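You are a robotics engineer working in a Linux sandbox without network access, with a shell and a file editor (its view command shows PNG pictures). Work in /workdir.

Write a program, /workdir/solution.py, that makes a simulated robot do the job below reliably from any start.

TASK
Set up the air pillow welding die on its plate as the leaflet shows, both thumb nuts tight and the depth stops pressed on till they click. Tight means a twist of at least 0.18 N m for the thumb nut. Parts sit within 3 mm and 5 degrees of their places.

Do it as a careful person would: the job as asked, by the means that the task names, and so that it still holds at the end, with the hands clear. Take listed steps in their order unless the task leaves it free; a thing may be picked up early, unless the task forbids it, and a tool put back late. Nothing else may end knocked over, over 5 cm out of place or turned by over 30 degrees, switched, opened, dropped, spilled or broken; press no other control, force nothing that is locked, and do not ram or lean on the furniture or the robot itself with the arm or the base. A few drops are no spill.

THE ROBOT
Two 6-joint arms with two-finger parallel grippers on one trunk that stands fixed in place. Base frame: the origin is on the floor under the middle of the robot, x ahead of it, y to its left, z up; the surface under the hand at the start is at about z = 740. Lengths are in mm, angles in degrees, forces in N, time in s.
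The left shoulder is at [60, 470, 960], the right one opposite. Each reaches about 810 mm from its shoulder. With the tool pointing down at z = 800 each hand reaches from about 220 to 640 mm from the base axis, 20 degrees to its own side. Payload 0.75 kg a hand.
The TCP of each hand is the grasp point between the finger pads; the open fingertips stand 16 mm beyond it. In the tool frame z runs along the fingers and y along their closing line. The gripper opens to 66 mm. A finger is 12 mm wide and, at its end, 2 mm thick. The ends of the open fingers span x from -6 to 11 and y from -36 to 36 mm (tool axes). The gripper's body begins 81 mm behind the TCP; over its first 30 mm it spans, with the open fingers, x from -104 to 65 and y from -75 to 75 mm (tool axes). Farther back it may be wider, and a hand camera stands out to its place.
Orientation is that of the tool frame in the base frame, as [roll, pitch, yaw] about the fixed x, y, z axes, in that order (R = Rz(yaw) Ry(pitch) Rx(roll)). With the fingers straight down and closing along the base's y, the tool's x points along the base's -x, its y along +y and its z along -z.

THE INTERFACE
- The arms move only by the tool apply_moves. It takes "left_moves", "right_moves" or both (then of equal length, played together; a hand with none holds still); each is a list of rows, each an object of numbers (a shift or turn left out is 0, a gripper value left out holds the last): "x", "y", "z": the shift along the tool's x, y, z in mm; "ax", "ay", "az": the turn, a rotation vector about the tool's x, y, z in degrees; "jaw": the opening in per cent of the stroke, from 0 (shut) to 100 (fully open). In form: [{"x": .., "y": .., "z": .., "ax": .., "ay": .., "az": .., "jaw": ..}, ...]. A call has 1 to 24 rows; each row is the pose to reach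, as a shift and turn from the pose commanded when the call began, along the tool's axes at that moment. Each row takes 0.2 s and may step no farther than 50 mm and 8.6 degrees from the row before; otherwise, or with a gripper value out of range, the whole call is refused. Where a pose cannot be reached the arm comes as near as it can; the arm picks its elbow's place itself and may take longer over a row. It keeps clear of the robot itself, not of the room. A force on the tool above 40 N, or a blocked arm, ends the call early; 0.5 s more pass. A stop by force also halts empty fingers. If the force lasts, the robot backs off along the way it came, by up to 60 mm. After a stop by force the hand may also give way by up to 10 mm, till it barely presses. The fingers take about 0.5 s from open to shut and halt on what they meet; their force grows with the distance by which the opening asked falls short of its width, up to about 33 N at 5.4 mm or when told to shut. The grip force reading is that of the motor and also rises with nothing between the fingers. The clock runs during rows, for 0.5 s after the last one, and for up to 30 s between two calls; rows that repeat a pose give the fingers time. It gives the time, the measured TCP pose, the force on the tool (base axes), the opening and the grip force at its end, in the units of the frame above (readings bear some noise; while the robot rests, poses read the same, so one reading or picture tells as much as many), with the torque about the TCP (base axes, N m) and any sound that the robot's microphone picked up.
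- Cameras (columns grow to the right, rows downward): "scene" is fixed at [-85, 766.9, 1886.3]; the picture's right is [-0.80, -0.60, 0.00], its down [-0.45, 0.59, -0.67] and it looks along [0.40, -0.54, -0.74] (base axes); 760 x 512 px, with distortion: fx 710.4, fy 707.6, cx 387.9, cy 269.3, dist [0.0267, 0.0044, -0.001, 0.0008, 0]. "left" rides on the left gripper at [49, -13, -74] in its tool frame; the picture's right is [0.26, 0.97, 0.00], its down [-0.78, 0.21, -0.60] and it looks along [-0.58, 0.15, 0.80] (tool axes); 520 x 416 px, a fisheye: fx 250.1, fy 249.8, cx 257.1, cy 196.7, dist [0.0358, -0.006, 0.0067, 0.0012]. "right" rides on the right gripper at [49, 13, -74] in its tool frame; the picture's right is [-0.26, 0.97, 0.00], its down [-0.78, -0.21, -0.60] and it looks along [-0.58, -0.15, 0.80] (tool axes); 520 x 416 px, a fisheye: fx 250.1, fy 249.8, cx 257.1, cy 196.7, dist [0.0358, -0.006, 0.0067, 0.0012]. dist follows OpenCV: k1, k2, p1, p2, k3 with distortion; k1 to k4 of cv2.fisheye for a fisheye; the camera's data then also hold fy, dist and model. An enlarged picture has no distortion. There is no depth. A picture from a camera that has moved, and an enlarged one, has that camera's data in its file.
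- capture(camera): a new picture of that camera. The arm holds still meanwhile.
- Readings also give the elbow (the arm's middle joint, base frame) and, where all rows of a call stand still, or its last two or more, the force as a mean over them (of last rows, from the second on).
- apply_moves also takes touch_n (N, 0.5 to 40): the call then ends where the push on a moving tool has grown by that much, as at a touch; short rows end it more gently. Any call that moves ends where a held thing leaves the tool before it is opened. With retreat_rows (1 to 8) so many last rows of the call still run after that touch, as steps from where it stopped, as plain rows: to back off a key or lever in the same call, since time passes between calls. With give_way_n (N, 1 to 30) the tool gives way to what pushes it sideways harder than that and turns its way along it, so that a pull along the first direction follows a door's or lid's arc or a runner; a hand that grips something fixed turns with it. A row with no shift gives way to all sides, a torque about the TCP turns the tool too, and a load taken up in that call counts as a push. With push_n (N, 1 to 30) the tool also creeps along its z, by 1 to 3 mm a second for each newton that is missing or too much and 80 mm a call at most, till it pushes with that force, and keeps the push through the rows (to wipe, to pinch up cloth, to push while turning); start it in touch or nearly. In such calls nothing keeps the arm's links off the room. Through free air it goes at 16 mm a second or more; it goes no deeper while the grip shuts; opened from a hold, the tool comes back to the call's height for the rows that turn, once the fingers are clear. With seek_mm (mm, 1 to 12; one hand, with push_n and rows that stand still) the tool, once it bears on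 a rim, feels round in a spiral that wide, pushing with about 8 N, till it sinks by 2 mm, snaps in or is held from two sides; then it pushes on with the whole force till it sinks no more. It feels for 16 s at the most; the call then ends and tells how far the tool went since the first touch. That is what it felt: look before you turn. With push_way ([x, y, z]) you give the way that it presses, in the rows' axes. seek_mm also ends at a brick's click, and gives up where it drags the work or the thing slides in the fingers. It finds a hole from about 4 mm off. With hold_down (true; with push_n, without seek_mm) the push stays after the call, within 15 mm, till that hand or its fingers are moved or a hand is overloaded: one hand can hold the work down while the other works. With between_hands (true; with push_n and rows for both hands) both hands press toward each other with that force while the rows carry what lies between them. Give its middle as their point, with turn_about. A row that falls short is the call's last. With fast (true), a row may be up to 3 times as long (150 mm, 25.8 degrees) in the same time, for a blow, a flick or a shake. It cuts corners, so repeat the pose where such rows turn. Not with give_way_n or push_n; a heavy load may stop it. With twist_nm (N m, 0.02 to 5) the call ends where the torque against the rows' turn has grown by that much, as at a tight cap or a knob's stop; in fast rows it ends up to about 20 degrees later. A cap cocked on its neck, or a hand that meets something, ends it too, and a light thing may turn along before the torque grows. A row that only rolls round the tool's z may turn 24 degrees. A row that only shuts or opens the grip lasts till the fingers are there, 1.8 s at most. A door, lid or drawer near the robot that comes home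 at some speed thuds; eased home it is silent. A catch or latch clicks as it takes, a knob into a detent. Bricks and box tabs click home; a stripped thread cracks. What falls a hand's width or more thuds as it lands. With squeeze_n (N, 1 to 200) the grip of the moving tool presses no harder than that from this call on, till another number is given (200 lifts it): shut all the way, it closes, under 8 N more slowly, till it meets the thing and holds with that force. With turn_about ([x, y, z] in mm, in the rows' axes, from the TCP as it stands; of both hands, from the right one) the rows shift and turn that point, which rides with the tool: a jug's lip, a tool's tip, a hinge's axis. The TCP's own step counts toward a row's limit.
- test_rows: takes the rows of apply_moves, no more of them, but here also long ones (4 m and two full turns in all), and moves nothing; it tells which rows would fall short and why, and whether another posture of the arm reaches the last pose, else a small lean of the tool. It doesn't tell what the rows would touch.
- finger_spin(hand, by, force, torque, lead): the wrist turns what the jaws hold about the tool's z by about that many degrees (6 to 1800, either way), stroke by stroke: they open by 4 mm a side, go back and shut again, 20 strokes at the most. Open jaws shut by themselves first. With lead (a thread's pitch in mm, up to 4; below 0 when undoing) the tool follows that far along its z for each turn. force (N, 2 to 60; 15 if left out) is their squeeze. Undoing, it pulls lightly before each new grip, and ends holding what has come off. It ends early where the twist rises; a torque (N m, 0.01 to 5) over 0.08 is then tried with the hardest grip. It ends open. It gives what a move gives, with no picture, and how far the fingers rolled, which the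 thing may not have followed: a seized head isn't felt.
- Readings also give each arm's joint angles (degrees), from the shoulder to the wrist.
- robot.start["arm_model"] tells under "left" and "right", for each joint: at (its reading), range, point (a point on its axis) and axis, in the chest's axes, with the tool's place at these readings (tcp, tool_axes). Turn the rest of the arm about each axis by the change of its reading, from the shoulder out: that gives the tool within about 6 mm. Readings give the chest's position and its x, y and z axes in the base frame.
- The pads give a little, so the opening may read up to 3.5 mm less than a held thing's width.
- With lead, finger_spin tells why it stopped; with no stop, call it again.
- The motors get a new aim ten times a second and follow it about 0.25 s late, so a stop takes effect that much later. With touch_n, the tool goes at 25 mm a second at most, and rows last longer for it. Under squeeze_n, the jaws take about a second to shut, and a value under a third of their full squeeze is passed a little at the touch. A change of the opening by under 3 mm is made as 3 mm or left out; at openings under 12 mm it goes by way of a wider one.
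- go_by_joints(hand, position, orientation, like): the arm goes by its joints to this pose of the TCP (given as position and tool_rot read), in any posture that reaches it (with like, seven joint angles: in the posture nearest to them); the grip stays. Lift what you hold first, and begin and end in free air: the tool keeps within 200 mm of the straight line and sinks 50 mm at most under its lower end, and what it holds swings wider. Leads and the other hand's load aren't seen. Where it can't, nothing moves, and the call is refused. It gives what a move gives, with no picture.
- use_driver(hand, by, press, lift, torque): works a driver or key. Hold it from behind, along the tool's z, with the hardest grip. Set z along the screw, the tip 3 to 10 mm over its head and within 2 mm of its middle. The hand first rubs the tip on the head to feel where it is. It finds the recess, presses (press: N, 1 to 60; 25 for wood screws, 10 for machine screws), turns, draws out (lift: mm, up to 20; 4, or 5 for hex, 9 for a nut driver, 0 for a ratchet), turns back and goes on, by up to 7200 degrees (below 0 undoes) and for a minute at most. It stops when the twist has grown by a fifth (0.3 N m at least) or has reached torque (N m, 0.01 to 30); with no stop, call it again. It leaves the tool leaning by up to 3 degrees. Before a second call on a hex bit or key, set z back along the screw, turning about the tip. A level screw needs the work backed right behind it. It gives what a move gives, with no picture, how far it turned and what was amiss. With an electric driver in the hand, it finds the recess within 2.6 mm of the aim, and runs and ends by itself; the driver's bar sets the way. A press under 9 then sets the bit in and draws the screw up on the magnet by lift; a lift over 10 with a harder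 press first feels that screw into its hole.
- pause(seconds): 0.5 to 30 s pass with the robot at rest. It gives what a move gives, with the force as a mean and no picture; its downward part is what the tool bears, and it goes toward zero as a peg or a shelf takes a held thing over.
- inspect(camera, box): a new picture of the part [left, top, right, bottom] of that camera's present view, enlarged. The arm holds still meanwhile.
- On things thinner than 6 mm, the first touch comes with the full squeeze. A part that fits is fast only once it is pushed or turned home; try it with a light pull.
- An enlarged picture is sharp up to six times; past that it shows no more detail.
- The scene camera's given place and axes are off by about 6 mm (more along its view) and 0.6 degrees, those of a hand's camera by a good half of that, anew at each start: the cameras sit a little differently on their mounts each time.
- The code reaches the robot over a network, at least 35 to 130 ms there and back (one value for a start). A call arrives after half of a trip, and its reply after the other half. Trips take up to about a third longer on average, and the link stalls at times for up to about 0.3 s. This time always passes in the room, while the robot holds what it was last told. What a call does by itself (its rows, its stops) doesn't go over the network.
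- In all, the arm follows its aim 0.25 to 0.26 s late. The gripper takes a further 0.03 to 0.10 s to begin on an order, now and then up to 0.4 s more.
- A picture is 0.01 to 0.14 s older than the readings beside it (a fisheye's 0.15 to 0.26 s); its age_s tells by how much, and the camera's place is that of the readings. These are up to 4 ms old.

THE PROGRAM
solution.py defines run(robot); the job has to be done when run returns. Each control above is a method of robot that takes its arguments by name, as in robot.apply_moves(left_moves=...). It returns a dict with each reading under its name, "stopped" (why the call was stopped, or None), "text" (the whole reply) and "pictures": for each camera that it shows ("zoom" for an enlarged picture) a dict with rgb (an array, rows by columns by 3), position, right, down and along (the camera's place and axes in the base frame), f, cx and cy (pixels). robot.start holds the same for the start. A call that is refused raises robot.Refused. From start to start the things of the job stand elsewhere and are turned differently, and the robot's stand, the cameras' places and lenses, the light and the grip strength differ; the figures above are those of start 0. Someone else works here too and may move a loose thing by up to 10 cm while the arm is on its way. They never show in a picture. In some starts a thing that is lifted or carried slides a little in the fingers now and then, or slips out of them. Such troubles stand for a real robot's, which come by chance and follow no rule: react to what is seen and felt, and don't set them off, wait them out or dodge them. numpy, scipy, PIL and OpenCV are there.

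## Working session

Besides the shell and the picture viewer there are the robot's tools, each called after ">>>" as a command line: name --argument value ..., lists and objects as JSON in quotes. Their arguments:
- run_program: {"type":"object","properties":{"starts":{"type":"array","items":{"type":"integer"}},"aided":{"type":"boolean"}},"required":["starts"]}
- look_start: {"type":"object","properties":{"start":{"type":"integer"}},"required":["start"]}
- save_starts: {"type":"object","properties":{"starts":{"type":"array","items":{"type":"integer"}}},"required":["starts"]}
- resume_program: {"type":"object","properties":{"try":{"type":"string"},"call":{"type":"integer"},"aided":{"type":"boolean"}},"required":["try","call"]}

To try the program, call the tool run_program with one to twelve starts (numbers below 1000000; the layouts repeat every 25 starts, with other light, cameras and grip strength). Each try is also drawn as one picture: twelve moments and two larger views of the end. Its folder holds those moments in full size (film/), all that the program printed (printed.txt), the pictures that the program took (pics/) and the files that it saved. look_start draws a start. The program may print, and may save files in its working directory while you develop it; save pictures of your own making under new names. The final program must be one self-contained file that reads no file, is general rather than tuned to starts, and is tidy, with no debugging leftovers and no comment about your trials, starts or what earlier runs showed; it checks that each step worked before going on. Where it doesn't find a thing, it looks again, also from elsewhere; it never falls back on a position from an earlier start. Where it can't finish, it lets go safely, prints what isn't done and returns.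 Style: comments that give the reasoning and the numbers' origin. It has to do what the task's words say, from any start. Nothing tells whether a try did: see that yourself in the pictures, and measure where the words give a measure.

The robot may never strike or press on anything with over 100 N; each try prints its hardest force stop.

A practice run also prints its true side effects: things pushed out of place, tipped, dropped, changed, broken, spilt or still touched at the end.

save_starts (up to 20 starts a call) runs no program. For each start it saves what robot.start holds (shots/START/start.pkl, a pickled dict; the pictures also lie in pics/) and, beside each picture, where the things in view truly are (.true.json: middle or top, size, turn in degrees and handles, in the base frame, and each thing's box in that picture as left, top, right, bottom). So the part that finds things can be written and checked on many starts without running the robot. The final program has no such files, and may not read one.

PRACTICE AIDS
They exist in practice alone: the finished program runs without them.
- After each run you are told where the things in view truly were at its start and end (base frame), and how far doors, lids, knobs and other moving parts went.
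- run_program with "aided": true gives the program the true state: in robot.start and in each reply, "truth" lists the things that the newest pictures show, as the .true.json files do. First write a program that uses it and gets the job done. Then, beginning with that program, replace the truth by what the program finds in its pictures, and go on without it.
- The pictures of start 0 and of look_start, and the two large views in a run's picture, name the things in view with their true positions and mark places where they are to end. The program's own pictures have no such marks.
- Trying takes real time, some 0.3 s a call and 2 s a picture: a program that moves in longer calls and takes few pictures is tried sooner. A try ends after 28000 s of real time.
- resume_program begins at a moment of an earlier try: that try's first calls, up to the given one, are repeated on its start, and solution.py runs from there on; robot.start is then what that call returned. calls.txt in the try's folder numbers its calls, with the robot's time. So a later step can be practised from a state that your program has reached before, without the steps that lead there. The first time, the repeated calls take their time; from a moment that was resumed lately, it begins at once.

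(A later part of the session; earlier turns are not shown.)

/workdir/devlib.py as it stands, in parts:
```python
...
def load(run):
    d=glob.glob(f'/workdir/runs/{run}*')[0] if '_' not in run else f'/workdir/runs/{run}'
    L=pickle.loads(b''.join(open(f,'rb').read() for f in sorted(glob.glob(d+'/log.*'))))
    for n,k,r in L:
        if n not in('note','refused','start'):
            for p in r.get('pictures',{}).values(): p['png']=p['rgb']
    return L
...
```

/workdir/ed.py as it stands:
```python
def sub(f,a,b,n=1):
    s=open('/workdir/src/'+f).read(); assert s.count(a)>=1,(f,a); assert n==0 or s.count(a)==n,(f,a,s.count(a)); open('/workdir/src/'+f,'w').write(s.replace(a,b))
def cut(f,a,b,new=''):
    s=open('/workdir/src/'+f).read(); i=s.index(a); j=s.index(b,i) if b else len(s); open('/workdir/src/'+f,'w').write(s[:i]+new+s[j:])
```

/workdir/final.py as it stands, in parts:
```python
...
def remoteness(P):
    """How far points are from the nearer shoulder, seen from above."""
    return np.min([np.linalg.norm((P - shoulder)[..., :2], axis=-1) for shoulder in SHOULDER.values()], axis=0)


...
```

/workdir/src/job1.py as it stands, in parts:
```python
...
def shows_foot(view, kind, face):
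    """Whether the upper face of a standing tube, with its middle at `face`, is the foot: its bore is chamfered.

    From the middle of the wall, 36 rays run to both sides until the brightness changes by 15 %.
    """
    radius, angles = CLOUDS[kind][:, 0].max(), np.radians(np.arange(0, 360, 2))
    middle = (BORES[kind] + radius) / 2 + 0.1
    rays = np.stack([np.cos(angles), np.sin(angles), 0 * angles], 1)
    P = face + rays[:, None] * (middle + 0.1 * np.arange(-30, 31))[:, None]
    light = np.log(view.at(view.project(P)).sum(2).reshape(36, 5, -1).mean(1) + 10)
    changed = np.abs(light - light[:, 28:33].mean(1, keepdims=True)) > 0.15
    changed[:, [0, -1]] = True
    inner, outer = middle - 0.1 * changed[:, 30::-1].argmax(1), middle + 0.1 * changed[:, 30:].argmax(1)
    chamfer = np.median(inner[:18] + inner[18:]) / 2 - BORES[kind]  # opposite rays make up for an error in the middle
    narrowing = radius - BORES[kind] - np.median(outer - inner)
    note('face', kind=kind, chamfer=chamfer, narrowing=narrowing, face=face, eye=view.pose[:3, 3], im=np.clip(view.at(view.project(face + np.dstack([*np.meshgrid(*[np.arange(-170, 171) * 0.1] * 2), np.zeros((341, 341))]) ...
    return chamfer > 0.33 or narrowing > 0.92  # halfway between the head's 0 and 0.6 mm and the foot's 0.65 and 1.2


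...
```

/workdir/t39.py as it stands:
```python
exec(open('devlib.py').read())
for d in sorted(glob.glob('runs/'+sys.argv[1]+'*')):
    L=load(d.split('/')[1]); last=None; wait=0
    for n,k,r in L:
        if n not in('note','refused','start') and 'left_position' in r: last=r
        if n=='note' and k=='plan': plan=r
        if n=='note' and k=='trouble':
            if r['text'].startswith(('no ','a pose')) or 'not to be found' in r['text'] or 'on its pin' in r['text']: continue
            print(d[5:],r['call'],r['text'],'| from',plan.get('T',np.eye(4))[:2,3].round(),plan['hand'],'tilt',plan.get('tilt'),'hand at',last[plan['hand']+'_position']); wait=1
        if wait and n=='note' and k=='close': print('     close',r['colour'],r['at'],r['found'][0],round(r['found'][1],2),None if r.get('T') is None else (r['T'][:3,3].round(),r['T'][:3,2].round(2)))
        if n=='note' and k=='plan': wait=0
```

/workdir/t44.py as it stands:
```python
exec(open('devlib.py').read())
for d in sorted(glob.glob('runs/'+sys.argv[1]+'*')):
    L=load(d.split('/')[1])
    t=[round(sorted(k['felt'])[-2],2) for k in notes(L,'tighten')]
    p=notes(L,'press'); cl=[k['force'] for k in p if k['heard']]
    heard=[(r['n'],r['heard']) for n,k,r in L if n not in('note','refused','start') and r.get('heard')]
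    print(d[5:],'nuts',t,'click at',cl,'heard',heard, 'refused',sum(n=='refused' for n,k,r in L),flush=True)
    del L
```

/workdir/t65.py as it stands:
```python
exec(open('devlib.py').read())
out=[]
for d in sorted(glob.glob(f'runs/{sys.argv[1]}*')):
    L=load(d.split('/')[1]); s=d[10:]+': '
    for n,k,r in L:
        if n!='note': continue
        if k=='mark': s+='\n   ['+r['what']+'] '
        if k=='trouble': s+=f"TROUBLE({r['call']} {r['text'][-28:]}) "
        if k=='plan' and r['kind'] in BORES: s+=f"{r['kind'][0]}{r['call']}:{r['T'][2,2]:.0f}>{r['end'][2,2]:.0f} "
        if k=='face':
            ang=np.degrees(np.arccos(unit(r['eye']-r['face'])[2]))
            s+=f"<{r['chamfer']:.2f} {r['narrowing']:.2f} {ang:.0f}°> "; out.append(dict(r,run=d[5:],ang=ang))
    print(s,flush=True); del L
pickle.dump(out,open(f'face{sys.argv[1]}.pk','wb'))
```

>>> run_program --starts '[175,176,177,178,179,180,181,182,185,187,188,192]'

```text
start 175: the program ran to its end; ended at 1376 s after 1154 calls; force stops 0; side effects: none; picture: runs/052_start175/film.png
truly, at the start (base frame, mm): die plate middle [555.0, 0.0, 759.0], turned -90.0 degrees; corner rule middle [470.0, 357.0, 757.0], turned -83.0 degrees; corner rule middle [578.0, 342.0, 757.0], turned -12.0 degrees; corner rule middle [389.0, -290.0, 757.0], turned -99.0 degrees; corner rule middle [526.0, -422.0, 757.0], turned 62.0 degrees; long rule middle [526.0, 221.0, 757.0], turned -5.0 degrees; short rule middle [466.0, -229.0, 757.0], turned -1.0 degrees; clamp bar middle [514.0, -283.0, 745.0], turned -97.0 degrees; long rule middle [569.0, 277.0, 757.0], turned -4.0 degrees; short rule middle [639.0, -233.0, 757.0], turned 1.0 degrees; clamp bar middle [527.0, -368.0, 745.0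], turned -86.0 degrees; valve ring middle [663.0, 440.0, 753.0], turned -81.0 degrees; quilting button middle [394.0, 428.0, 753.0], turned -82.0 degrees; quilting button middle [745.0, 224.0, 753.0], turned -77.0 degrees; quilting button middle [656.0, -323.0, 753.0], turned -120.0 degrees; thumb nut middle [741.0, 272.0, 747.0], turned -87.0 degrees
truly, at the end (base frame, mm): die plate middle [361.0, 0.0, 759.0], turned -89.0 degrees; corner rule middle [293.0, 120.0, 767.0], turned 91.0 degrees; corner rule middle [426.0, 122.0, 767.0], turned 1.0 degrees; corner rule middle [296.0, -123.0, 767.0], turned -179.0 degrees; corner rule middle [429.0, -121.0, 767.0], turned -89.0 degrees; long rule middle [436.0, 2.0, 767.0], turned 91.0 degrees; short rule middle [361.0, -131.0, 767.0], turned 1.0 degrees; clamp bar middle [361.0, -56.0, 763.0], turned -89.0 degrees; long rule middle [286.0, 0.0, 767.0], turned -89.0 degrees; short rule middle [360.0, 130.0, 767.0], turned -179.0 degrees; clamp bar middle [360.0, 54.0, 763.0], turned -89.0 degrees; valve ring middle [334.0, 99.0, 771.0], turned 62.0 degrees; quilting button middle [361.0, 0.0, 771.0], turned -142.0 degrees; quilting button middle [319.0, -1.0, 771.0], turned 5.0 degrees; quilting button middle [403.0, 0.0, 771.0], turned -120.0 degrees; thumb nut middle [360.0, 55.0, 775.0], turned -24.0 degrees
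The die is set up.

start 176: the program ran to its end; ended at 1340 s after 1167 calls; force stops 0; side effects: none; picture: runs/052_start176/film.png
truly, at the start (base frame, mm): die plate middle [555.0, 0.0, 759.0], turned -90.0 degrees; corner rule middle [383.0, 369.0, 757.0], turned -58.0 degrees; corner rule middle [537.0, 356.0, 757.0], turned 14.0 degrees; corner rule middle [446.0, -384.0, 757.0], turned -87.0 degrees; corner rule middle [543.0, -428.0, 757.0], turned 66.0 degrees; long rule middle [572.0, 236.0, 757.0], turned -3.0 degrees; short rule middle [424.0, -213.0, 757.0], turned 1.0 degrees; clamp bar middle [450.0, -274.0, 745.0], turned -69.0 degrees; long rule middle [504.0, 297.0, 757.0], turned -1.0 degrees; short rule middle [611.0, -227.0, 757.0], turned 6.0 degrees; clamp bar middle [525.0, -335.0, 745.0], turned -90.0 degrees; valve ring middle [557.0, 446.0, 753.0], turned -114.0 degrees; quilting button middle [474.0, 426.0, 753.0], turned -88.0 degrees; quilting button middle [695.0, 145.0, 753.0], turned -86.0 degrees; quilting button middle [618.0, -289.0, 753.0], turned -123.0 degrees; thumb nut middle [682.0, 340.0, 747.0], turned -123.0 degrees
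truly, at the end (base frame, mm): die plate middle [361.0, -3.0, 759.0], turned -90.0 degrees; corner rule middle [428.0, 118.0, 767.0], turned 0.0 degrees; corner rule middle [296.0, 119.0, 767.0], turned 90.0 degrees; corner rule middle [294.0, -124.0, 767.0], turned 180.0 degrees; corner rule middle [427.0, -125.0, 767.0], turned -90.0 degrees; long rule middle [286.0, -1.0, 767.0], turned -90.0 degrees; short rule middle [363.0, 127.0, 767.0], turned 180.0 degrees; clamp bar middle [361.0, 51.0, 763.0], turned 90.0 degrees; long rule middle [436.0, -5.0, 767.0], turned 90.0 degrees; short rule middle [359.0, -133.0, 767.0], turned 0.0 degrees; clamp bar middle [361.0, -58.0, 763.0], turned -90.0 degrees; valve ring middle [336.0, 97.0, 771.0], turned 37.0 degrees; quilting button middle [361.0, -3.0, 771.0], turned 162.0 degrees; quilting button middle [319.0, -2.0, 771.0], turned 131.0 degrees; quilting button middle [403.0, -3.0, 771.0], turned -90.0 degrees; thumb nut middle [362.0, 52.0, 775.0], turned 39.0 degrees
Trouble: a stop is not where it was.
The die is set up.

start 177: the program ran to its end; ended at 1268 s after 1094 calls; force stops 0; side effects: none; picture: runs/052_start177/film.png
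truly, at the start (base frame, mm): die plate middle [555.0, 0.0, 759.0], turned -90.0 degrees; corner rule middle [359.0, 232.0, 757.0], turned -67.0 degrees; corner rule middle [577.0, 340.0, 757.0], turned -6.0 degrees; corner rule middle [358.0, -326.0, 757.0], turned -57.0 degrees; corner rule middle [587.0, -414.0, 757.0], turned 59.0 degrees; long rule middle [564.0, 225.0, 757.0], turned 1.0 degrees; short rule middle [450.0, -223.0, 757.0], turned 20.0 degrees; clamp bar middle [596.0, -223.0, 745.0], turned -86.0 degrees; long rule middle [565.0, 292.0, 757.0], turned 2.0 degrees; short rule middle [729.0, -170.0, 757.0], turned -12.0 degrees; clamp bar middle [532.0, -276.0, 745.0], turned -90.0 degrees; valve ring middle [539.0, 430.0, 753.0], turned -98.0 degrees; quilting button middle [450.0, 414.0, 753.0], turned -99.0 degrees; quilting button middle [705.0, 244.0, 753.0], turned -83.0 degrees; quilting button middle [636.0, -311.0, 753.0], turned -58.0 degrees; thumb nut middle [699.0, 316.0, 747.0], turned -95.0 degrees
truly, at the end (base frame, mm): die plate middle [356.0, -4.0, 759.0], turned -90.0 degrees; corner rule middle [423.0, 117.0, 767.0], turned 0.0 degrees; corner rule middle [290.0, 118.0, 767.0], turned 90.0 degrees; corner rule middle [289.0, -125.0, 767.0], turned 180.0 degrees; corner rule middle [422.0, -125.0, 767.0], turned -90.0 degrees; long rule middle [281.0, -2.0, 767.0], turned -90.0 degrees; short rule middle [356.0, 127.0, 767.0], turned 180.0 degrees; clamp bar middle [357.0, 51.0, 763.0], turned -91.0 degrees; long rule middle [431.0, -4.0, 767.0], turned 90.0 degrees; short rule middle [356.0, -134.0, 767.0], turned 180.0 degrees; clamp bar middle [356.0, -58.0, 763.0], turned -90.0 degrees; valve ring middle [330.0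, 96.0, 771.0], turned 96.0 degrees; quilting button middle [357.0, -4.0, 771.0], turned 161.0 degrees; quilting button middle [314.0, -3.0, 771.0], turned 126.0 degrees; quilting button middle [398.0, -4.0, 771.0], turned -18.0 degrees; thumb nut middle [357.0, 51.0, 775.0], turned -28.0 degrees
The die is set up.

start 178: the program ran to its end; ended at 1274 s after 1101 calls; force stops 0; side effects: none; picture: runs/052_start178/film.png
truly, at the start (base frame, mm): die plate middle [555.0, 0.0, 759.0], turned -90.0 degrees; corner rule middle [364.0, 252.0, 757.0], turned -61.0 degrees; corner rule middle [523.0, 348.0, 757.0], turned -21.0 degrees; corner rule middle [399.0, -345.0, 757.0], turned -111.0 degrees; corner rule middle [522.0, -405.0, 757.0], turned 96.0 degrees; long rule middle [518.0, 225.0, 757.0], turned 8.0 degrees; short rule middle [454.0, -236.0, 757.0], turned -5.0 degrees; clamp bar middle [430.0, -280.0, 745.0], turned -89.0 degrees; long rule middle [559.0, 295.0, 757.0], turned -2.0 degrees; short rule middle [604.0, -219.0, 757.0], turned -3.0 degrees; clamp bar middle [533.0, -328.0, 745.0], turned -99.0 degrees; valve ring middle [622.0, 420.0, 753.0], turned -80.0 degrees; quilting button middle [598.0, 371.0, 753.0], turned -60.0 degrees; quilting button middle [745.0, 258.0, 753.0], turned -77.0 degrees; quilting button middle [656.0, -337.0, 753.0], turned -90.0 degrees; thumb nut middle [742.0, 310.0, 747.0], turned -64.0 degrees
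truly, at the end (base frame, mm): die plate middle [364.0, -1.0, 759.0], turned -90.0 degrees; corner rule middle [297.0, 120.0, 767.0], turned 90.0 degrees; corner rule middle [430.0, 121.0, 767.0], turned 0.0 degrees; corner rule middle [299.0, -122.0, 767.0], turned -180.0 degrees; corner rule middle [432.0, -121.0, 767.0], turned -89.0 degrees; long rule middle [289.0, 0.0, 767.0], turned -90.0 degrees; short rule middle [362.0, 130.0, 767.0], turned -180.0 degrees; clamp bar middle [364.0, -56.0, 763.0], turned -90.0 degrees; long rule middle [439.0, 1.0, 767.0], turned 90.0 degrees; short rule middle [364.0, -131.0, 767.0], turned 0.0 degrees; clamp bar middle [364.0, 54.0, 763.0], turned 90.0 degrees; valve ring middle [337.0, 98.0, 771.0], turned 102.0 degrees; quilting button middle [364.0, -1.0, 771.0], turned 83.0 degrees; quilting button middle [322.0, -1.0, 771.0], turned -124.0 degrees; quilting button middle [406.0, 0.0, 771.0], turned -40.0 degrees; thumb nut middle [364.0, 54.0, 775.0], turned 113.0 degrees
The die is set up.

start 179: the program ran to its end; ended at 1537 s after 1260 calls; force stops 0; side effects: none; picture: runs/052_start179/film.png
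truly, at the start (base frame, mm): die plate middle [555.0, 0.0, 759.0], turned -90.0 degrees; corner rule middle [389.0, 305.0, 757.0], turned -83.0 degrees; corner rule middle [481.0, 351.0, 757.0], turned 10.0 degrees; corner rule middle [465.0, -430.0, 757.0], turned -77.0 degrees; corner rule middle [522.0, -428.0, 757.0], turned 102.0 degrees; long rule middle [556.0, 219.0, 757.0], turned -1.0 degrees; short rule middle [370.0, -106.0, 757.0], turned -19.0 degrees; clamp bar middle [460.0, -255.0, 745.0], turned -80.0 degrees; long rule middle [566.0, 280.0, 757.0], turned 15.0 degrees; short rule middle [724.0, -210.0, 757.0], turned -7.0 degrees; clamp bar middle [492.0, -351.0, 745.0], turned -79.0 degrees; valve ring middle [595.0, 453.0, 753.0], turned -88.0 degrees; quilting button middle [431.0, 426.0, 753.0], turned -100.0 degrees; quilting button middle [705.0, 156.0, 753.0], turned -62.0 degrees; quilting button middle [648.0, -230.0, 753.0], turned -93.0 degrees; thumb nut middle [731.0, 287.0, 747.0], turned -91.0 degrees
truly, at the end (base frame, mm): die plate middle [359.0, -8.0, 759.0], turned -91.0 degrees; corner rule middle [427.0, 113.0, 767.0], turned -1.0 degrees; corner rule middle [294.0, 114.0, 767.0], turned 89.0 degrees; corner rule middle [291.0, -128.0, 767.0], turned 179.0 degrees; corner rule middle [424.0, -130.0, 767.0], turned -91.0 degrees; long rule middle [284.0, -6.0, 767.0], turned -91.0 degrees; short rule middle [359.0, 122.0, 767.0], turned -1.0 degrees; clamp bar middle [358.0, -62.0, 763.0], turned -91.0 degrees; long rule middle [434.0, -8.0, 767.0], turned -91.0 degrees; short rule middle [357.0, -138.0, 767.0], turned 179.0 degrees; clamp bar middle [359.0, 47.0, 763.0], turned -91.0 degrees; valve ring middle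 [334.0, 92.0, 771.0], turned -117.0 degrees; quilting button middle [359.0, -8.0, 771.0], turned -177.0 degrees; quilting button middle [401.0, -8.0, 771.0], turned -25.0 degrees; quilting button middle [317.0, -8.0, 771.0], turned 74.0 degrees; thumb nut middle [360.0, 47.0, 775.0], turned -33.0 degrees
Trouble: a button is not where it was.
The die is set up.

start 180: the program ran to its end; ended at 1676 s after 1385 calls; force stops 0; side effects: none; picture: runs/052_start180/film.png
truly, at the start (base frame, mm): die plate middle [555.0, 0.0, 759.0], turned -90.0 degrees; corner rule middle [384.0, 330.0, 757.0], turned -66.0 degrees; corner rule middle [549.0, 350.0, 757.0], turned 15.0 degrees; corner rule middle [478.0, -407.0, 757.0], turned -116.0 degrees; corner rule middle [579.0, -409.0, 757.0], turned 106.0 degrees; long rule middle [520.0, 231.0, 757.0], turned -7.0 degrees; short rule middle [391.0, -184.0, 757.0], turned 16.0 degrees; clamp bar middle [465.0, -288.0, 745.0], turned -90.0 degrees; long rule middle [548.0, 295.0, 757.0], turned 2.0 degrees; short rule middle [562.0, -225.0, 757.0], turned 10.0 degrees; clamp bar middle [510.0, -355.0, 745.0], turned -93.0 degrees; valve ring middle [568.0, 432.0, 753.0], turned -80.0 degrees; quilting button middle [491.0, 423.0, 753.0], turned -117.0 degrees; quilting button middle [707.0, 153.0, 753.0], turned -94.0 degrees; quilting button middle [641.0, -225.0, 753.0], turned -71.0 degrees; thumb nut middle [738.0, 324.0, 747.0], turned -111.0 degrees
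truly, at the end (base frame, mm): die plate middle [360.0, 0.0, 759.0], turned -89.0 degrees; corner rule middle [426.0, 122.0, 767.0], turned 1.0 degrees; corner rule middle [293.0, 121.0, 767.0], turned 90.0 degrees; corner rule middle [428.0, -120.0, 767.0], turned -89.0 degrees; corner rule middle [295.0, -122.0, 767.0], turned -179.0 degrees; long rule middle [285.0, 1.0, 767.0], turned -89.0 degrees; short rule middle [361.0, 130.0, 767.0], turned -179.0 degrees; clamp bar middle [361.0, -55.0, 763.0], turned -89.0 degrees; long rule middle [435.0, 1.0, 767.0], turned 90.0 degrees; short rule middle [360.0, -130.0, 767.0], turned 1.0 degrees; clamp bar middle [360.0, 56.0, 763.0], turned -89.0 degrees; valve ring middle [333.0, 99.0, 771.0], turned 147.0 degrees; quilting button middle [360.0, 0.0, 771.0], turned 125.0 degrees; quilting button middle [403.0, 0.0, 771.0], turned 71.0 degrees; quilting button middle [318.0, 0.0, 771.0], turned 125.0 degrees; thumb nut middle [360.0, 55.0, 775.0], turned -62.0 degrees
Trouble: a corner is not where it was.
Trouble: a button has slipped out of the fingers.
The die is set up.

start 181: the program ran to its end; ended at 1407 s after 1144 calls; force stops 0; side effects: none; picture: runs/052_start181/film.png
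truly, at the start (base frame, mm): die plate middle [555.0, 0.0, 759.0], turned -90.0 degrees; corner rule middle [410.0, 363.0, 757.0], turned -96.0 degrees; corner rule middle [506.0, 350.0, 757.0], turned -11.0 degrees; corner rule middle [594.0, -447.0, 757.0], turned -90.0 degrees; corner rule middle [451.0, -429.0, 757.0], turned 58.0 degrees; long rule middle [502.0, 234.0, 757.0], turned -8.0 degrees; short rule middle [509.0, -212.0, 757.0], turned -4.0 degrees; clamp bar middle [460.0, -283.0, 745.0], turned -80.0 degrees; long rule middle [554.0, 294.0, 757.0], turned 5.0 degrees; short rule middle [641.0, -231.0, 757.0], turned 2.0 degrees; clamp bar middle [435.0, -344.0, 745.0], turned -81.0 degrees; valve ring middle [579.0, 350.0, 753.0], turned -113.0 degrees; quilting button middle [348.0, 329.0, 753.0], turned -123.0 degrees; quilting button middle [631.0, 227.0, 753.0], turned -88.0 degrees; quilting button middle [557.0, -351.0, 753.0], turned -126.0 degrees; thumb nut middle [687.0, 169.0, 747.0], turned -84.0 degrees
truly, at the end (base frame, mm): die plate middle [361.0, 1.0, 759.0], turned -90.0 degrees; corner rule middle [426.0, 123.0, 767.0], turned 0.0 degrees; corner rule middle [293.0, 122.0, 767.0], turned 90.0 degrees; corner rule middle [295.0, -121.0, 767.0], turned -180.0 degrees; corner rule middle [428.0, -120.0, 767.0], turned -90.0 degrees; long rule middle [435.0, 2.0, 767.0], turned 90.0 degrees; short rule middle [361.0, -129.0, 767.0], turned -180.0 degrees; clamp bar middle [361.0, 56.0, 763.0], turned -90.0 degrees; long rule middle [285.0, 2.0, 767.0], turned -89.0 degrees; short rule middle [359.0, 131.0, 767.0], turned 0.0 degrees; clamp bar middle [361.0, -54.0, 763.0], turned -89.0 degrees; valve ring middle [334.0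, 100.0, 771.0], turned 69.0 degrees; quilting button middle [361.0, 1.0, 771.0], turned 70.0 degrees; quilting button middle [319.0, 1.0, 771.0], turned 102.0 degrees; quilting button middle [403.0, 1.0, 771.0], turned -119.0 degrees; thumb nut middle [360.0, 56.0, 775.0], turned -20.0 degrees
The die is set up.

start 182: the program ran to its end; ended at 1540 s after 1359 calls; force stops 0; side effects: none; picture: runs/052_start182/film.png
truly, at the start (base frame, mm): die plate middle [555.0, 0.0, 759.0], turned -90.0 degrees; corner rule middle [430.0, 360.0, 757.0], turned -71.0 degrees; corner rule middle [514.0, 365.0, 757.0], turned -3.0 degrees; corner rule middle [383.0, -406.0, 757.0], turned -109.0 degrees; corner rule middle [644.0, -427.0, 757.0], turned 111.0 degrees; long rule middle [499.0, 242.0, 757.0], turned -5.0 degrees; short rule middle [398.0, -228.0, 757.0], turned -23.0 degrees; clamp bar middle [505.0, -281.0, 745.0], turned -92.0 degrees; long rule middle [573.0, 302.0, 757.0], turned 3.0 degrees; short rule middle [604.0, -205.0, 757.0], turned 7.0 degrees; clamp bar middle [448.0, -345.0, 745.0], turned -88.0 degrees; valve ring middle [626.0, 428.0, 753.0], turned -122.0 degrees; quilting button middle [346.0, 277.0, 753.0], turned -76.0 degrees; quilting button middle [647.0, 224.0, 753.0], turned -128.0 degrees; quilting button middle [657.0, -335.0, 753.0], turned -68.0 degrees; thumb nut middle [728.0, 279.0, 747.0], turned -64.0 degrees
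truly, at the end (base frame, mm): die plate middle [356.0, -2.0, 759.0], turned -90.0 degrees; corner rule middle [423.0, 120.0, 767.0], turned 0.0 degrees; corner rule middle [290.0, 119.0, 767.0], turned 90.0 degrees; corner rule middle [290.0, -124.0, 767.0], turned -180.0 degrees; corner rule middle [423.0, -123.0, 767.0], turned -90.0 degrees; long rule middle [431.0, -1.0, 767.0], turned 90.0 degrees; short rule middle [356.0, 128.0, 767.0], turned -180.0 degrees; clamp bar middle [356.0, -58.0, 763.0], turned 90.0 degrees; long rule middle [281.0, -2.0, 767.0], turned -90.0 degrees; short rule middle [355.0, -132.0, 767.0], turned 0.0 degrees; clamp bar middle [356.0, 52.0, 763.0], turned 90.0 degrees; valve ring middle [330.0, 97.0, 771.0], turned 66.0 degrees; quilting button middle [356.0, -2.0, 771.0], turned -98.0 degrees; quilting button middle [314.0, -2.0, 771.0], turned 60.0 degrees; quilting button middle [398.0, -2.0, 771.0], turned -108.0 degrees; thumb nut middle [356.0, 53.0, 775.0], turned -14.0 degrees
Trouble: a corner has slipped out of the fingers.
Trouble: a short has slipped out of the fingers.
Trouble: the fingers have missed a bar.
The die is set up.

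start 185: the program ran to its end; ended at 1319 s after 1162 calls; force stops 0; side effects: none; picture: runs/052_start185/film.png
truly, at the start (base frame, mm): die plate middle [555.0, 0.0, 759.0], turned -90.0 degrees; corner rule middle [453.0, 346.0, 757.0], turned -106.0 degrees; corner rule middle [543.0, 356.0, 757.0], turned -15.0 degrees; corner rule middle [366.0, -298.0, 757.0], turned -72.0 degrees; corner rule middle [583.0, -409.0, 757.0], turned 82.0 degrees; long rule middle [468.0, 252.0, 757.0], turned 0.0 degrees; short rule middle [410.0, -200.0, 757.0], turned -1.0 degrees; clamp bar middle [542.0, -274.0, 745.0], turned -88.0 degrees; long rule middle [535.0, 291.0, 757.0], turned -4.0 degrees; short rule middle [568.0, -211.0, 757.0], turned -12.0 degrees; clamp bar middle [538.0, -314.0, 745.0], turned -90.0 degrees; valve ring middle [542.0, 429.0, 753.0], turned -62.0 degrees; quilting button middle [391.0, 303.0, 753.0], turned -76.0 degrees; quilting button middle [725.0, 216.0, 753.0], turned -89.0 degrees; quilting button middle [758.0, -252.0, 753.0], turned -96.0 degrees; thumb nut middle [704.0, 275.0, 747.0], turned -80.0 degrees
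truly, at the end (base frame, mm): die plate middle [356.0, -3.0, 759.0], turned -90.0 degrees; corner rule middle [422.0, 118.0, 767.0], turned 0.0 degrees; corner rule middle [289.0, 118.0, 767.0], turned 90.0 degrees; corner rule middle [290.0, -125.0, 767.0], turned -180.0 degrees; corner rule middle [422.0, -124.0, 767.0], turned -90.0 degrees; long rule middle [281.0, -2.0, 767.0], turned -90.0 degrees; short rule middle [355.0, -134.0, 767.0], turned 0.0 degrees; clamp bar middle [355.0, 51.0, 763.0], turned -90.0 degrees; long rule middle [431.0, -2.0, 767.0], turned 90.0 degrees; short rule middle [355.0, 127.0, 767.0], turned 0.0 degrees; clamp bar middle [355.0, -59.0, 763.0], turned 90.0 degrees; valve ring middle [329.0, 96.0, 771.0], turned -100.0 degrees; quilting button middle [355.0, -3.0, 771.0], turned 57.0 degrees; quilting button middle [398.0, -3.0, 771.0], turned 81.0 degrees; quilting button middle [314.0, -4.0, 771.0], turned 85.0 degrees; thumb nut middle [356.0, 52.0, 775.0], turned -18.0 degrees
The die is set up.

start 187: the program ran to its end; ended at 1447 s after 1180 calls; force stops 0; side effects: none; picture: runs/052_start187/film.png
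truly, at the start (base frame, mm): die plate middle [555.0, 0.0, 759.0], turned -90.0 degrees; corner rule middle [584.0, 226.0, 757.0], turned -77.0 degrees; corner rule middle [537.0, 344.0, 757.0], turned -36.0 degrees; corner rule middle [390.0, -413.0, 757.0], turned -75.0 degrees; corner rule middle [584.0, -435.0, 757.0], turned 106.0 degrees; long rule middle [445.0, 249.0, 757.0], turned 1.0 degrees; short rule middle [471.0, -224.0, 757.0], turned 24.0 degrees; clamp bar middle [526.0, -295.0, 745.0], turned -91.0 degrees; long rule middle [561.0, 295.0, 757.0], turned 0.0 degrees; short rule middle [687.0, -215.0, 757.0], turned 10.0 degrees; clamp bar middle [536.0, -353.0, 745.0], turned -83.0 degrees; valve ring middle [578.0, 431.0, 753.0], turned -110.0 degrees; quilting button middle [398.0, 437.0, 753.0], turned -125.0 degrees; quilting button middle [656.0, 207.0, 753.0], turned -75.0 degrees; quilting button middle [646.0, -288.0, 753.0], turned -106.0 degrees; thumb nut middle [701.0, 327.0, 747.0], turned -115.0 degrees
truly, at the end (base frame, mm): die plate middle [352.0, 0.0, 759.0], turned -89.0 degrees; corner rule middle [284.0, 121.0, 767.0], turned 91.0 degrees; corner rule middle [417.0, 123.0, 767.0], turned 1.0 degrees; corner rule middle [288.0, -121.0, 767.0], turned -179.0 degrees; corner rule middle [420.0, -120.0, 767.0], turned -89.0 degrees; long rule middle [427.0, 0.0, 767.0], turned 91.0 degrees; short rule middle [354.0, -130.0, 767.0], turned 1.0 degrees; clamp bar middle [353.0, -55.0, 763.0], turned -89.0 degrees; long rule middle [277.0, 1.0, 767.0], turned -89.0 degrees; short rule middle [351.0, 131.0, 767.0], turned 1.0 degrees; clamp bar middle [351.0, 55.0, 763.0], turned 91.0 degrees; valve ring middle [325.0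, 99.0, 771.0], turned 163.0 degrees; quilting button middle [352.0, 1.0, 771.0], turned -81.0 degrees; quilting button middle [310.0, 0.0, 771.0], turned 148.0 degrees; quilting button middle [394.0, 1.0, 771.0], turned -152.0 degrees; thumb nut middle [352.0, 55.0, 775.0], turned 47.0 degrees
Trouble: a stop is not where it was.
The die is set up.

start 188: the program ran to its end; ended at 1435 s after 1244 calls; force stops 0; side effects: none; picture: runs/052_start188/film.png
truly, at the start (base frame, mm): die plate middle [555.0, 0.0, 759.0], turned -90.0 degrees; corner rule middle [396.0, 361.0, 757.0], turned -86.0 degrees; corner rule middle [553.0, 345.0, 757.0], turned 4.0 degrees; corner rule middle [400.0, -280.0, 757.0], turned -93.0 degrees; corner rule middle [504.0, -416.0, 757.0], turned 58.0 degrees; long rule middle [541.0, 204.0, 757.0], turned 1.0 degrees; short rule middle [380.0, -205.0, 757.0], turned -28.0 degrees; clamp bar middle [520.0, -281.0, 745.0], turned -89.0 degrees; long rule middle [519.0, 297.0, 757.0], turned -2.0 degrees; short rule middle [548.0, -224.0, 757.0], turned -11.0 degrees; clamp bar middle [488.0, -361.0, 745.0], turned -93.0 degrees; valve ring middle [630.0, 431.0, 753.0], turned -75.0 degrees; quilting button middle [413.0, 412.0, 753.0], turned -61.0 degrees; quilting button middle [676.0, 242.0, 753.0], turned -90.0 degrees; quilting button middle [735.0, -200.0, 753.0], turned -105.0 degrees; thumb nut middle [661.0, 301.0, 747.0], turned -51.0 degrees
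truly, at the end (base frame, mm): die plate middle [361.0, 3.0, 759.0], turned -89.0 degrees; corner rule middle [293.0, 124.0, 767.0], turned 91.0 degrees; corner rule middle [426.0, 125.0, 767.0], turned 1.0 degrees; corner rule middle [296.0, -119.0, 767.0], turned -179.0 degrees; corner rule middle [429.0, -117.0, 767.0], turned -89.0 degrees; long rule middle [286.0, 4.0, 767.0], turned -89.0 degrees; short rule middle [359.0, 134.0, 767.0], turned -179.0 degrees; clamp bar middle [360.0, 59.0, 763.0], turned 91.0 degrees; long rule middle [436.0, 3.0, 767.0], turned 91.0 degrees; short rule middle [364.0, -127.0, 767.0], turned 1.0 degrees; clamp bar middle [361.0, -52.0, 763.0], turned 91.0 degrees; valve ring middle [334.0, 102.0, 771.0], turned 88.0 degrees; quilting button middle [361.0, 3.0, 771.0], turned 109.0 degrees; quilting button middle [403.0, 4.0, 771.0], turned -41.0 degrees; quilting button middle [319.0, 2.0, 771.0], turned 59.0 degrees; thumb nut middle [360.0, 58.0, 775.0], turned 104.0 degrees
Trouble: a long has slipped out of the fingers.
The die is set up.

start 192: the program ran to its end; ended at 1323 s after 1081 calls; force stops 0; side effects: none; picture: runs/052_start192/film.png
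truly, at the start (base frame, mm): die plate middle [555.0, 0.0, 759.0], turned -90.0 degrees; corner rule middle [362.0, 255.0, 757.0], turned -65.0 degrees; corner rule middle [480.0, 338.0, 757.0], turned -4.0 degrees; corner rule middle [429.0, -390.0, 757.0], turned -112.0 degrees; corner rule middle [496.0, -433.0, 757.0], turned 116.0 degrees; long rule middle [540.0, 238.0, 757.0], turned 4.0 degrees; short rule middle [484.0, -218.0, 757.0], turned 3.0 degrees; clamp bar middle [459.0, -277.0, 745.0], turned -87.0 degrees; long rule middle [540.0, 292.0, 757.0], turned -2.0 degrees; short rule middle [611.0, -234.0, 757.0], turned 14.0 degrees; clamp bar middle [493.0, -324.0, 745.0], turned -90.0 degrees; valve ring middle [422.0, 361.0, 753.0], turned -59.0 degrees; quilting button middle [509.0, 463.0, 753.0], turned -116.0 degrees; quilting button middle [673.0, 214.0, 753.0], turned -70.0 degrees; quilting button middle [686.0, -191.0, 753.0], turned -84.0 degrees; thumb nut middle [736.0, 302.0, 747.0], turned -105.0 degrees
truly, at the end (base frame, mm): die plate middle [361.0, 4.0, 759.0], turned -89.0 degrees; corner rule middle [425.0, 127.0, 767.0], turned 1.0 degrees; corner rule middle [292.0, 124.0, 767.0], turned 91.0 degrees; corner rule middle [430.0, -116.0, 767.0], turned -89.0 degrees; corner rule middle [297.0, -119.0, 767.0], turned -179.0 degrees; long rule middle [286.0, 4.0, 767.0], turned -89.0 degrees; short rule middle [362.0, -126.0, 767.0], turned 1.0 degrees; clamp bar middle [362.0, -51.0, 763.0], turned -89.0 degrees; long rule middle [436.0, 6.0, 767.0], turned 91.0 degrees; short rule middle [358.0, 134.0, 767.0], turned 1.0 degrees; clamp bar middle [360.0, 59.0, 763.0], turned -89.0 degrees; valve ring middle [333.0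, 103.0, 771.0], turned -175.0 degrees; quilting button middle [361.0, 4.0, 771.0], turned 151.0 degrees; quilting button middle [403.0, 5.0, 771.0], turned -29.0 degrees; quilting button middle [319.0, 3.0, 771.0], turned 60.0 degrees; thumb nut middle [360.0, 59.0, 775.0], turned 66.0 degrees
The die is set up.
```

```bash
cd /workdir; python t44.py 052 | sed 's/np.float64//g'; python t65.py 052 | sed 's/[rb][0-9]*:1>1 //g'; python t39.py 052 | cut -c1-200
```

```text
052_start175 nuts [(0.38), (0.35)] click at [24, 24] heard [(1105, 'snap'), (1152, 'snap')] refused 0
052_start176 nuts [(0.4), (0.31)] click at [16] heard [(1047, 'snap'), (1165, 'snap')] refused 0
052_start177 nuts [(0.38), (0.38)] click at [24, 16] heard [(1052, 'snap'), (1092, 'snap')] refused 0
052_start178 nuts [(0.34), (0.32)] click at [24, 16] heard [(1057, 'snap'), (1099, 'snap')] refused 0
052_start179 nuts [(0.35), (0.35)] click at [16, 24] heard [(1206, 'snap'), (1258, 'snap')] refused 0
052_start180 nuts [(0.31), (0.31)] click at [16, 24] heard [(1335, 'snap'), (1383, 'snap')] refused 0
052_start181 nuts [(0.35), (0.37)] click at [16, 24] heard [(1066, 'snap'), (1142, 'snap')] refused 0
052_start182 nuts [(0.39), (0.4)] click at [24, 24] heard [(1307, 'snap'), (1357, 'snap')] refused 0
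052_start185 nuts [(0.36), (0.38)] click at [24, 16] heard [(1118, 'snap'), (1160, 'snap')] refused 0
052_start187 nuts [(0.42), (0.39)] click at [20, 16] heard [(1136, 'snap'), (1178, 'snap')] refused 0
052_start188 nuts [(0.39), (0.35)] click at [28, 24] heard [(1194, 'snap'), (1242, 'snap')] refused 0
052_start192 nuts [(0.37), (0.4)] click at [20, 12] heard [(1030, 'snap'), (1079, 'snap')] refused 0
tart175: <-0.10 0.60 14°> <0.05 0.60 20°> <0.27 0.60 15°> <0.00 0.45 54°> <0.05 0.60 13°> 
tart176: <-0.10 0.50 20°> <0.05 0.60 19°> <0.05 0.60 27°> <0.05 -0.70 46°> <0.05 0.55 19°> TROUBLE(1052 a stop is not where it was) 
tart177: <-0.10 0.50 20°> <0.05 0.60 22°> <0.05 0.60 25°> <0.00 0.60 42°> 
tart178: <-0.05 0.50 22°> <0.05 0.70 22°> <0.05 0.60 24°> <0.05 0.30 54°> <0.08 0.60 21°> 
tart179: <-0.25 0.50 13°> <0.00 0.60 20°> TROUBLE(677 a button is not where it was) <-0.05 -0.35 47°> b800:-1>0 <0.10 -0.40 56°> <0.15 0.50 52°> <0.15 0.60 16°> 
tart180: TROUBLE(329 a corner is not where it was) <-0.05 0.50 22°> <0.05 0.60 22°> <0.00 0.60 31°> TROUBLE(765 s slipped out of the fingers) <0.05 -0.60 53°> <0.05 0.60 21°> b891:0>0 b913:0>1 <0.60 1.20 20°> b938:-1>0 <0.55 1.30 56°> b962:0>0 b987:0>1 <0.00 0.70 20°> 
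tart181: <-0.05 0.50 19°> <0.05 0.60 20°> <0.05 0.70 14°> <0.05 0.60 30°> 
tart182: TROUBLE(294 s slipped out of the fingers) TROUBLE(612 s slipped out of the fingers) <-0.10 0.60 21°> <0.05 0.70 21°> <0.15 0.50 32°> <0.00 0.65 33°> TROUBLE(912 he fingers have missed a bar) 
tart185: <-0.10 0.50 14°> <0.05 0.60 19°> <0.00 -0.70 51°> <0.05 0.60 20°> <0.15 0.40 55°> <0.15 0.50 16°> 
tart187: <0.10 0.40 14°> <0.15 0.50 21°> <0.00 0.60 31°> <0.15 0.50 37°> TROUBLE(1014 a stop is not where it was) 
tart188: TROUBLE(466 s slipped out of the fingers) <0.20 0.40 16°> <0.10 0.60 20°> <0.20 0.40 38°> <0.00 0.60 52°> <0.05 0.60 14°> 
tart192: <-0.10 0.60 23°> <0.05 0.70 22°> <0.00 0.60 39°> <0.05 -0.70 45°> 
052_start176 1052 a stop is not where it was | from [ 546. -292.] right tilt 0 hand at [544.2, -298.5, 817.1]
     close pale [ 863. -416.  740.] stop 0.33 (array([ 866., -431.,  749.]), array([-0.05,  1.  , -0.  ]))
     close pale [ 478. -334.  740.] stop 1.0 (array([ 477., -333.,  740.]), array([0., 0., 1.]))
052_start179 677 a button is not where it was | from [ 653. -220.] right tilt 24 hand at [646.3, -229.3, 815.9]
     close brass [864. 434. 740.] button 0.32 (array([871., 449., 749.]), array([-0.02, -1.  ,  0.  ]))
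     close brass [ 717. -175.  740.] button 1.0 (array([ 718., -175.,  767.]), array([-0.,  0., -1.]))
052_start180 329 a corner is not where it was | from [549. 350.] left tilt 0 hand at [553.1, 355.2, 829.4]
     close brass [455.19 353.04 740.  ] corner 0.8 (array([455., 353., 740.]), array([0., 0., 1.]))
052_start180 765 a button has slipped out of the fingers | from [ 642. -227.] right tilt 16 hand at [640.6, -225.8, 821.3]
     close brass [ 628.6 -222.2  740. ] button 0.83 (array([ 621., -209.,  749.]), array([ 0.4 , -0.92,  0.  ]))
052_start182 294 a corner has slipped out of the fingers | from [430. 363.] left tilt 0 hand at [426.2, 356.5, 830.6]
     close brass [432.28 367.31 740.  ] corner 0.71 (array([431., 366., 740.]), array([-0., -0.,  1.]))
052_start182 612 a short has slipped out of the fingers | from [522.   2.] left tilt -32 hand at [524.7, 11.2, 832.5]
     close brass [529.   1. 740.] short 0.98 (array([525.,   1., 740.]), array([-0., -0.,  1.]))
052_start182 912 the fingers have missed a bar | from [ 450. -343.] right tilt 8 hand at [449.9, -344.6, 758.9]
     close blue [ 431.98 -411.46  740.  ] bar 0.91 (array([ 432., -411.,  741.]), array([-0., -0.,  1.]))
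052_start187 1014 a stop is not where it was | from [635. 412.] left tilt 8 hand at [629.6, 410.0, 815.0]
     close pale [ 780. -112.  740.] stop 0.26 (array([ 772., -122.,  743.]), array([ 0.09, -0.11,  0.99]))
     close pale [ 863. -423.  740.] stop 0.32 (array([ 863., -410.,  749.]), array([ 0.06, -1.  ,  0.  ]))
     close pale [693. 341. 740.] stop 0.96 (array([690., 342., 740.]), array([0., 0., 1.]))
052_start188 466 a long has slipped out of the fingers | from [519. 292.] left tilt -8 hand at [532.5, 296.5, 829.7]
     close brass [522.91 288.86 740.  ] long 0.91 (array([522., 289., 740.]), array([-0., -0.,  1.]))
```

```bash
cd /workdir; cat > _e.py <<'EOF'
exec(open('ed.py').read())
sub('job1.py',"""    return chamfer > 0.33 or narrowing > 0.92  # halfway between the head's 0 and 0.6 mm and the foot's 0.65 and 1.2""",
"""    return chamfer > 0.4 or narrowing > 0.92  # a head shows about 0.1 and 0.6 mm, a foot 0.65 and 1.2 mm""")
EOF
python _e.py; cat > t68.py <<'EOF'
exec(open('devlib.py').read())
for d in sorted(glob.glob('runs/0[345]*'))[int(sys.argv[1])::2]:
    if not glob.glob(d+'/log.*') or d[5:8]<'039': continue
    try: L=load(d.split('/')[1])
    except Exception: continue
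    ev=None; plan=None
    for n,k,r in L:
        if n!='note': continue
        if k=='plan': plan=r
        if k=='trouble' and plan and any(w in r['text'] for w in('not where','missed a','slipped','got at')):
            if 'got at' in r['text']: print(d[5:],'  ',r['text']); continue
            ev=(r['text'],plan)
        if k=='close' and ev and r['found'][0]==ev[1]['kind'] and r['found'][1]>0.55:
            a,b=ev[1]['T'][:3,3],r['T'][:3,3]
            if remoteness(a)>620 or remoteness(b)>640: print(d[5:],ev[1]['kind'],'slip' if 'slip' in ev[0] else 'MOVED',a[:2].round(),b[:2].round(),round(remoteness(a)),'->',round(remoteness(b)),flush=True)
            ev=None
    del L
EOF
(python t68.py 0 > _a.txt &  python t68.py 1 > _b.txt; wait); cat _a.txt _b.txt | sort | uniq | sort -k3,3 | cut -c1-110
```

```text
039_start37 nut MOVED [ 695. -275.] [ 624. -269.] 664 -> 598
042_start37 corner MOVED [591. 226.] [634. 142.] 585 -> 661
042_start37 corner MOVED [634. 142.] [658. 133.] 661 -> 686
042_start53 stop MOVED [ 709. -392.] [ 682. -330.] 654 -> 637
043_start78 stop MOVED [667. 339.] [757. 349.] 621 -> 708
043_start89 button MOVED [ 757. -283.] [ 721. -243.] 722 -> 699
044_start3 corner MOVED [520.  20.] [586.  35.] 644 -> 683
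046_start118 nut MOVED [ 690. -330.] [ 630. -369.] 645 -> 578
052_start179 button MOVED [ 653. -220.] [ 718. -175.] 644 -> 721
052_start187 stop MOVED [635. 412.] [690. 342.] 578 -> 643
039_start30    no bar can be got at
039_start37 short slip [ 690. -219.] [ 624. -133.] 678 -> 657
039_start38 ring slip [634. 423.] [709. 487.] 576 -> 649
039_start42 short slip [519.  -0.] [509.  -4.] 657 -> 647
042_start37 corner slip [632.  85.] [635.  82.] 689 -> 693
042_start37 corner slip [639.  82.] [632.  85.] 697 -> 689
043_start90 short slip [ 491. -240.] [500.  -3.] 488 -> 642
043_start92 short slip [499.   0.] [498.   0.] 643 -> 642
046_start104 short slip [ 299. -241.] [529.  -6.] 331 -> 660
046_start118 button slip [688. 143.] [605. 156.] 708 -> 629
051_start160 button slip [719. 190.] [649. 213.] 717 -> 642
051_start160 button slip [728. 219.] [719. 190.] 714 -> 716
052_start180 button slip [ 642. -227.] [ 621. -209.] 631 -> 619
052_start182 short slip [522.   2.] [525.   1.] 658 -> 661
```

```bash
cd /workdir; python fin.py solution.py; python -c "import solution"; grep -n -i -E "# dev|note\(|pickle|open\(|trial|earlier|checkpoint|SPY|truth" solution.py; grep -n -i -E "(#|\"\"\").*\b(starts?|runs?|tries|tried|seen)\b" solution.py | cut -c1-170; cp solution.py final.py
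```

```text
used once: []
attrs never read: set()
2048 lines; long: 0
150:    """The azimuth of a point as seen from a shoulder."""
156:    """How far points are from the nearer shoulder, seen from above."""
406:    # Seen at a grazing angle over the plate, brass mirrors it and is only a little yellower than the plate is.
902:        if radius > 40:  # a long part runs along the blob
922:    """Of the guesses, the part that explains most of the outline seen, and explains it best."""
1046:                    # A little chance keeps a hold that has failed from being tried over and over.
1237:    """A grip with its ways at the start and at the end."""
1586:        if load.kind in RULES:  # seen end on, a rule shows little but its place between the fingers
1669:        # Later tries are made aside along the tool's x, where the camera tells least about the part in the fingers.
1726:        """Runs a nut down its stud, stroke by stroke of the wrist, until it resists, and then tries how tight it is."""
1755:        """The twist that a nut stands, less the wrist's own friction; it is tried with up to 0.3 N m."""
1915:        """Sets aside the parts that the plate would run into."""
1945:        """Slides the plate with both hands, whose goals run 9 mm ahead of the one that lags.
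2018:        """Does a step; after any trouble it lets go, looks over the whole table again and starts the step anew."""
```

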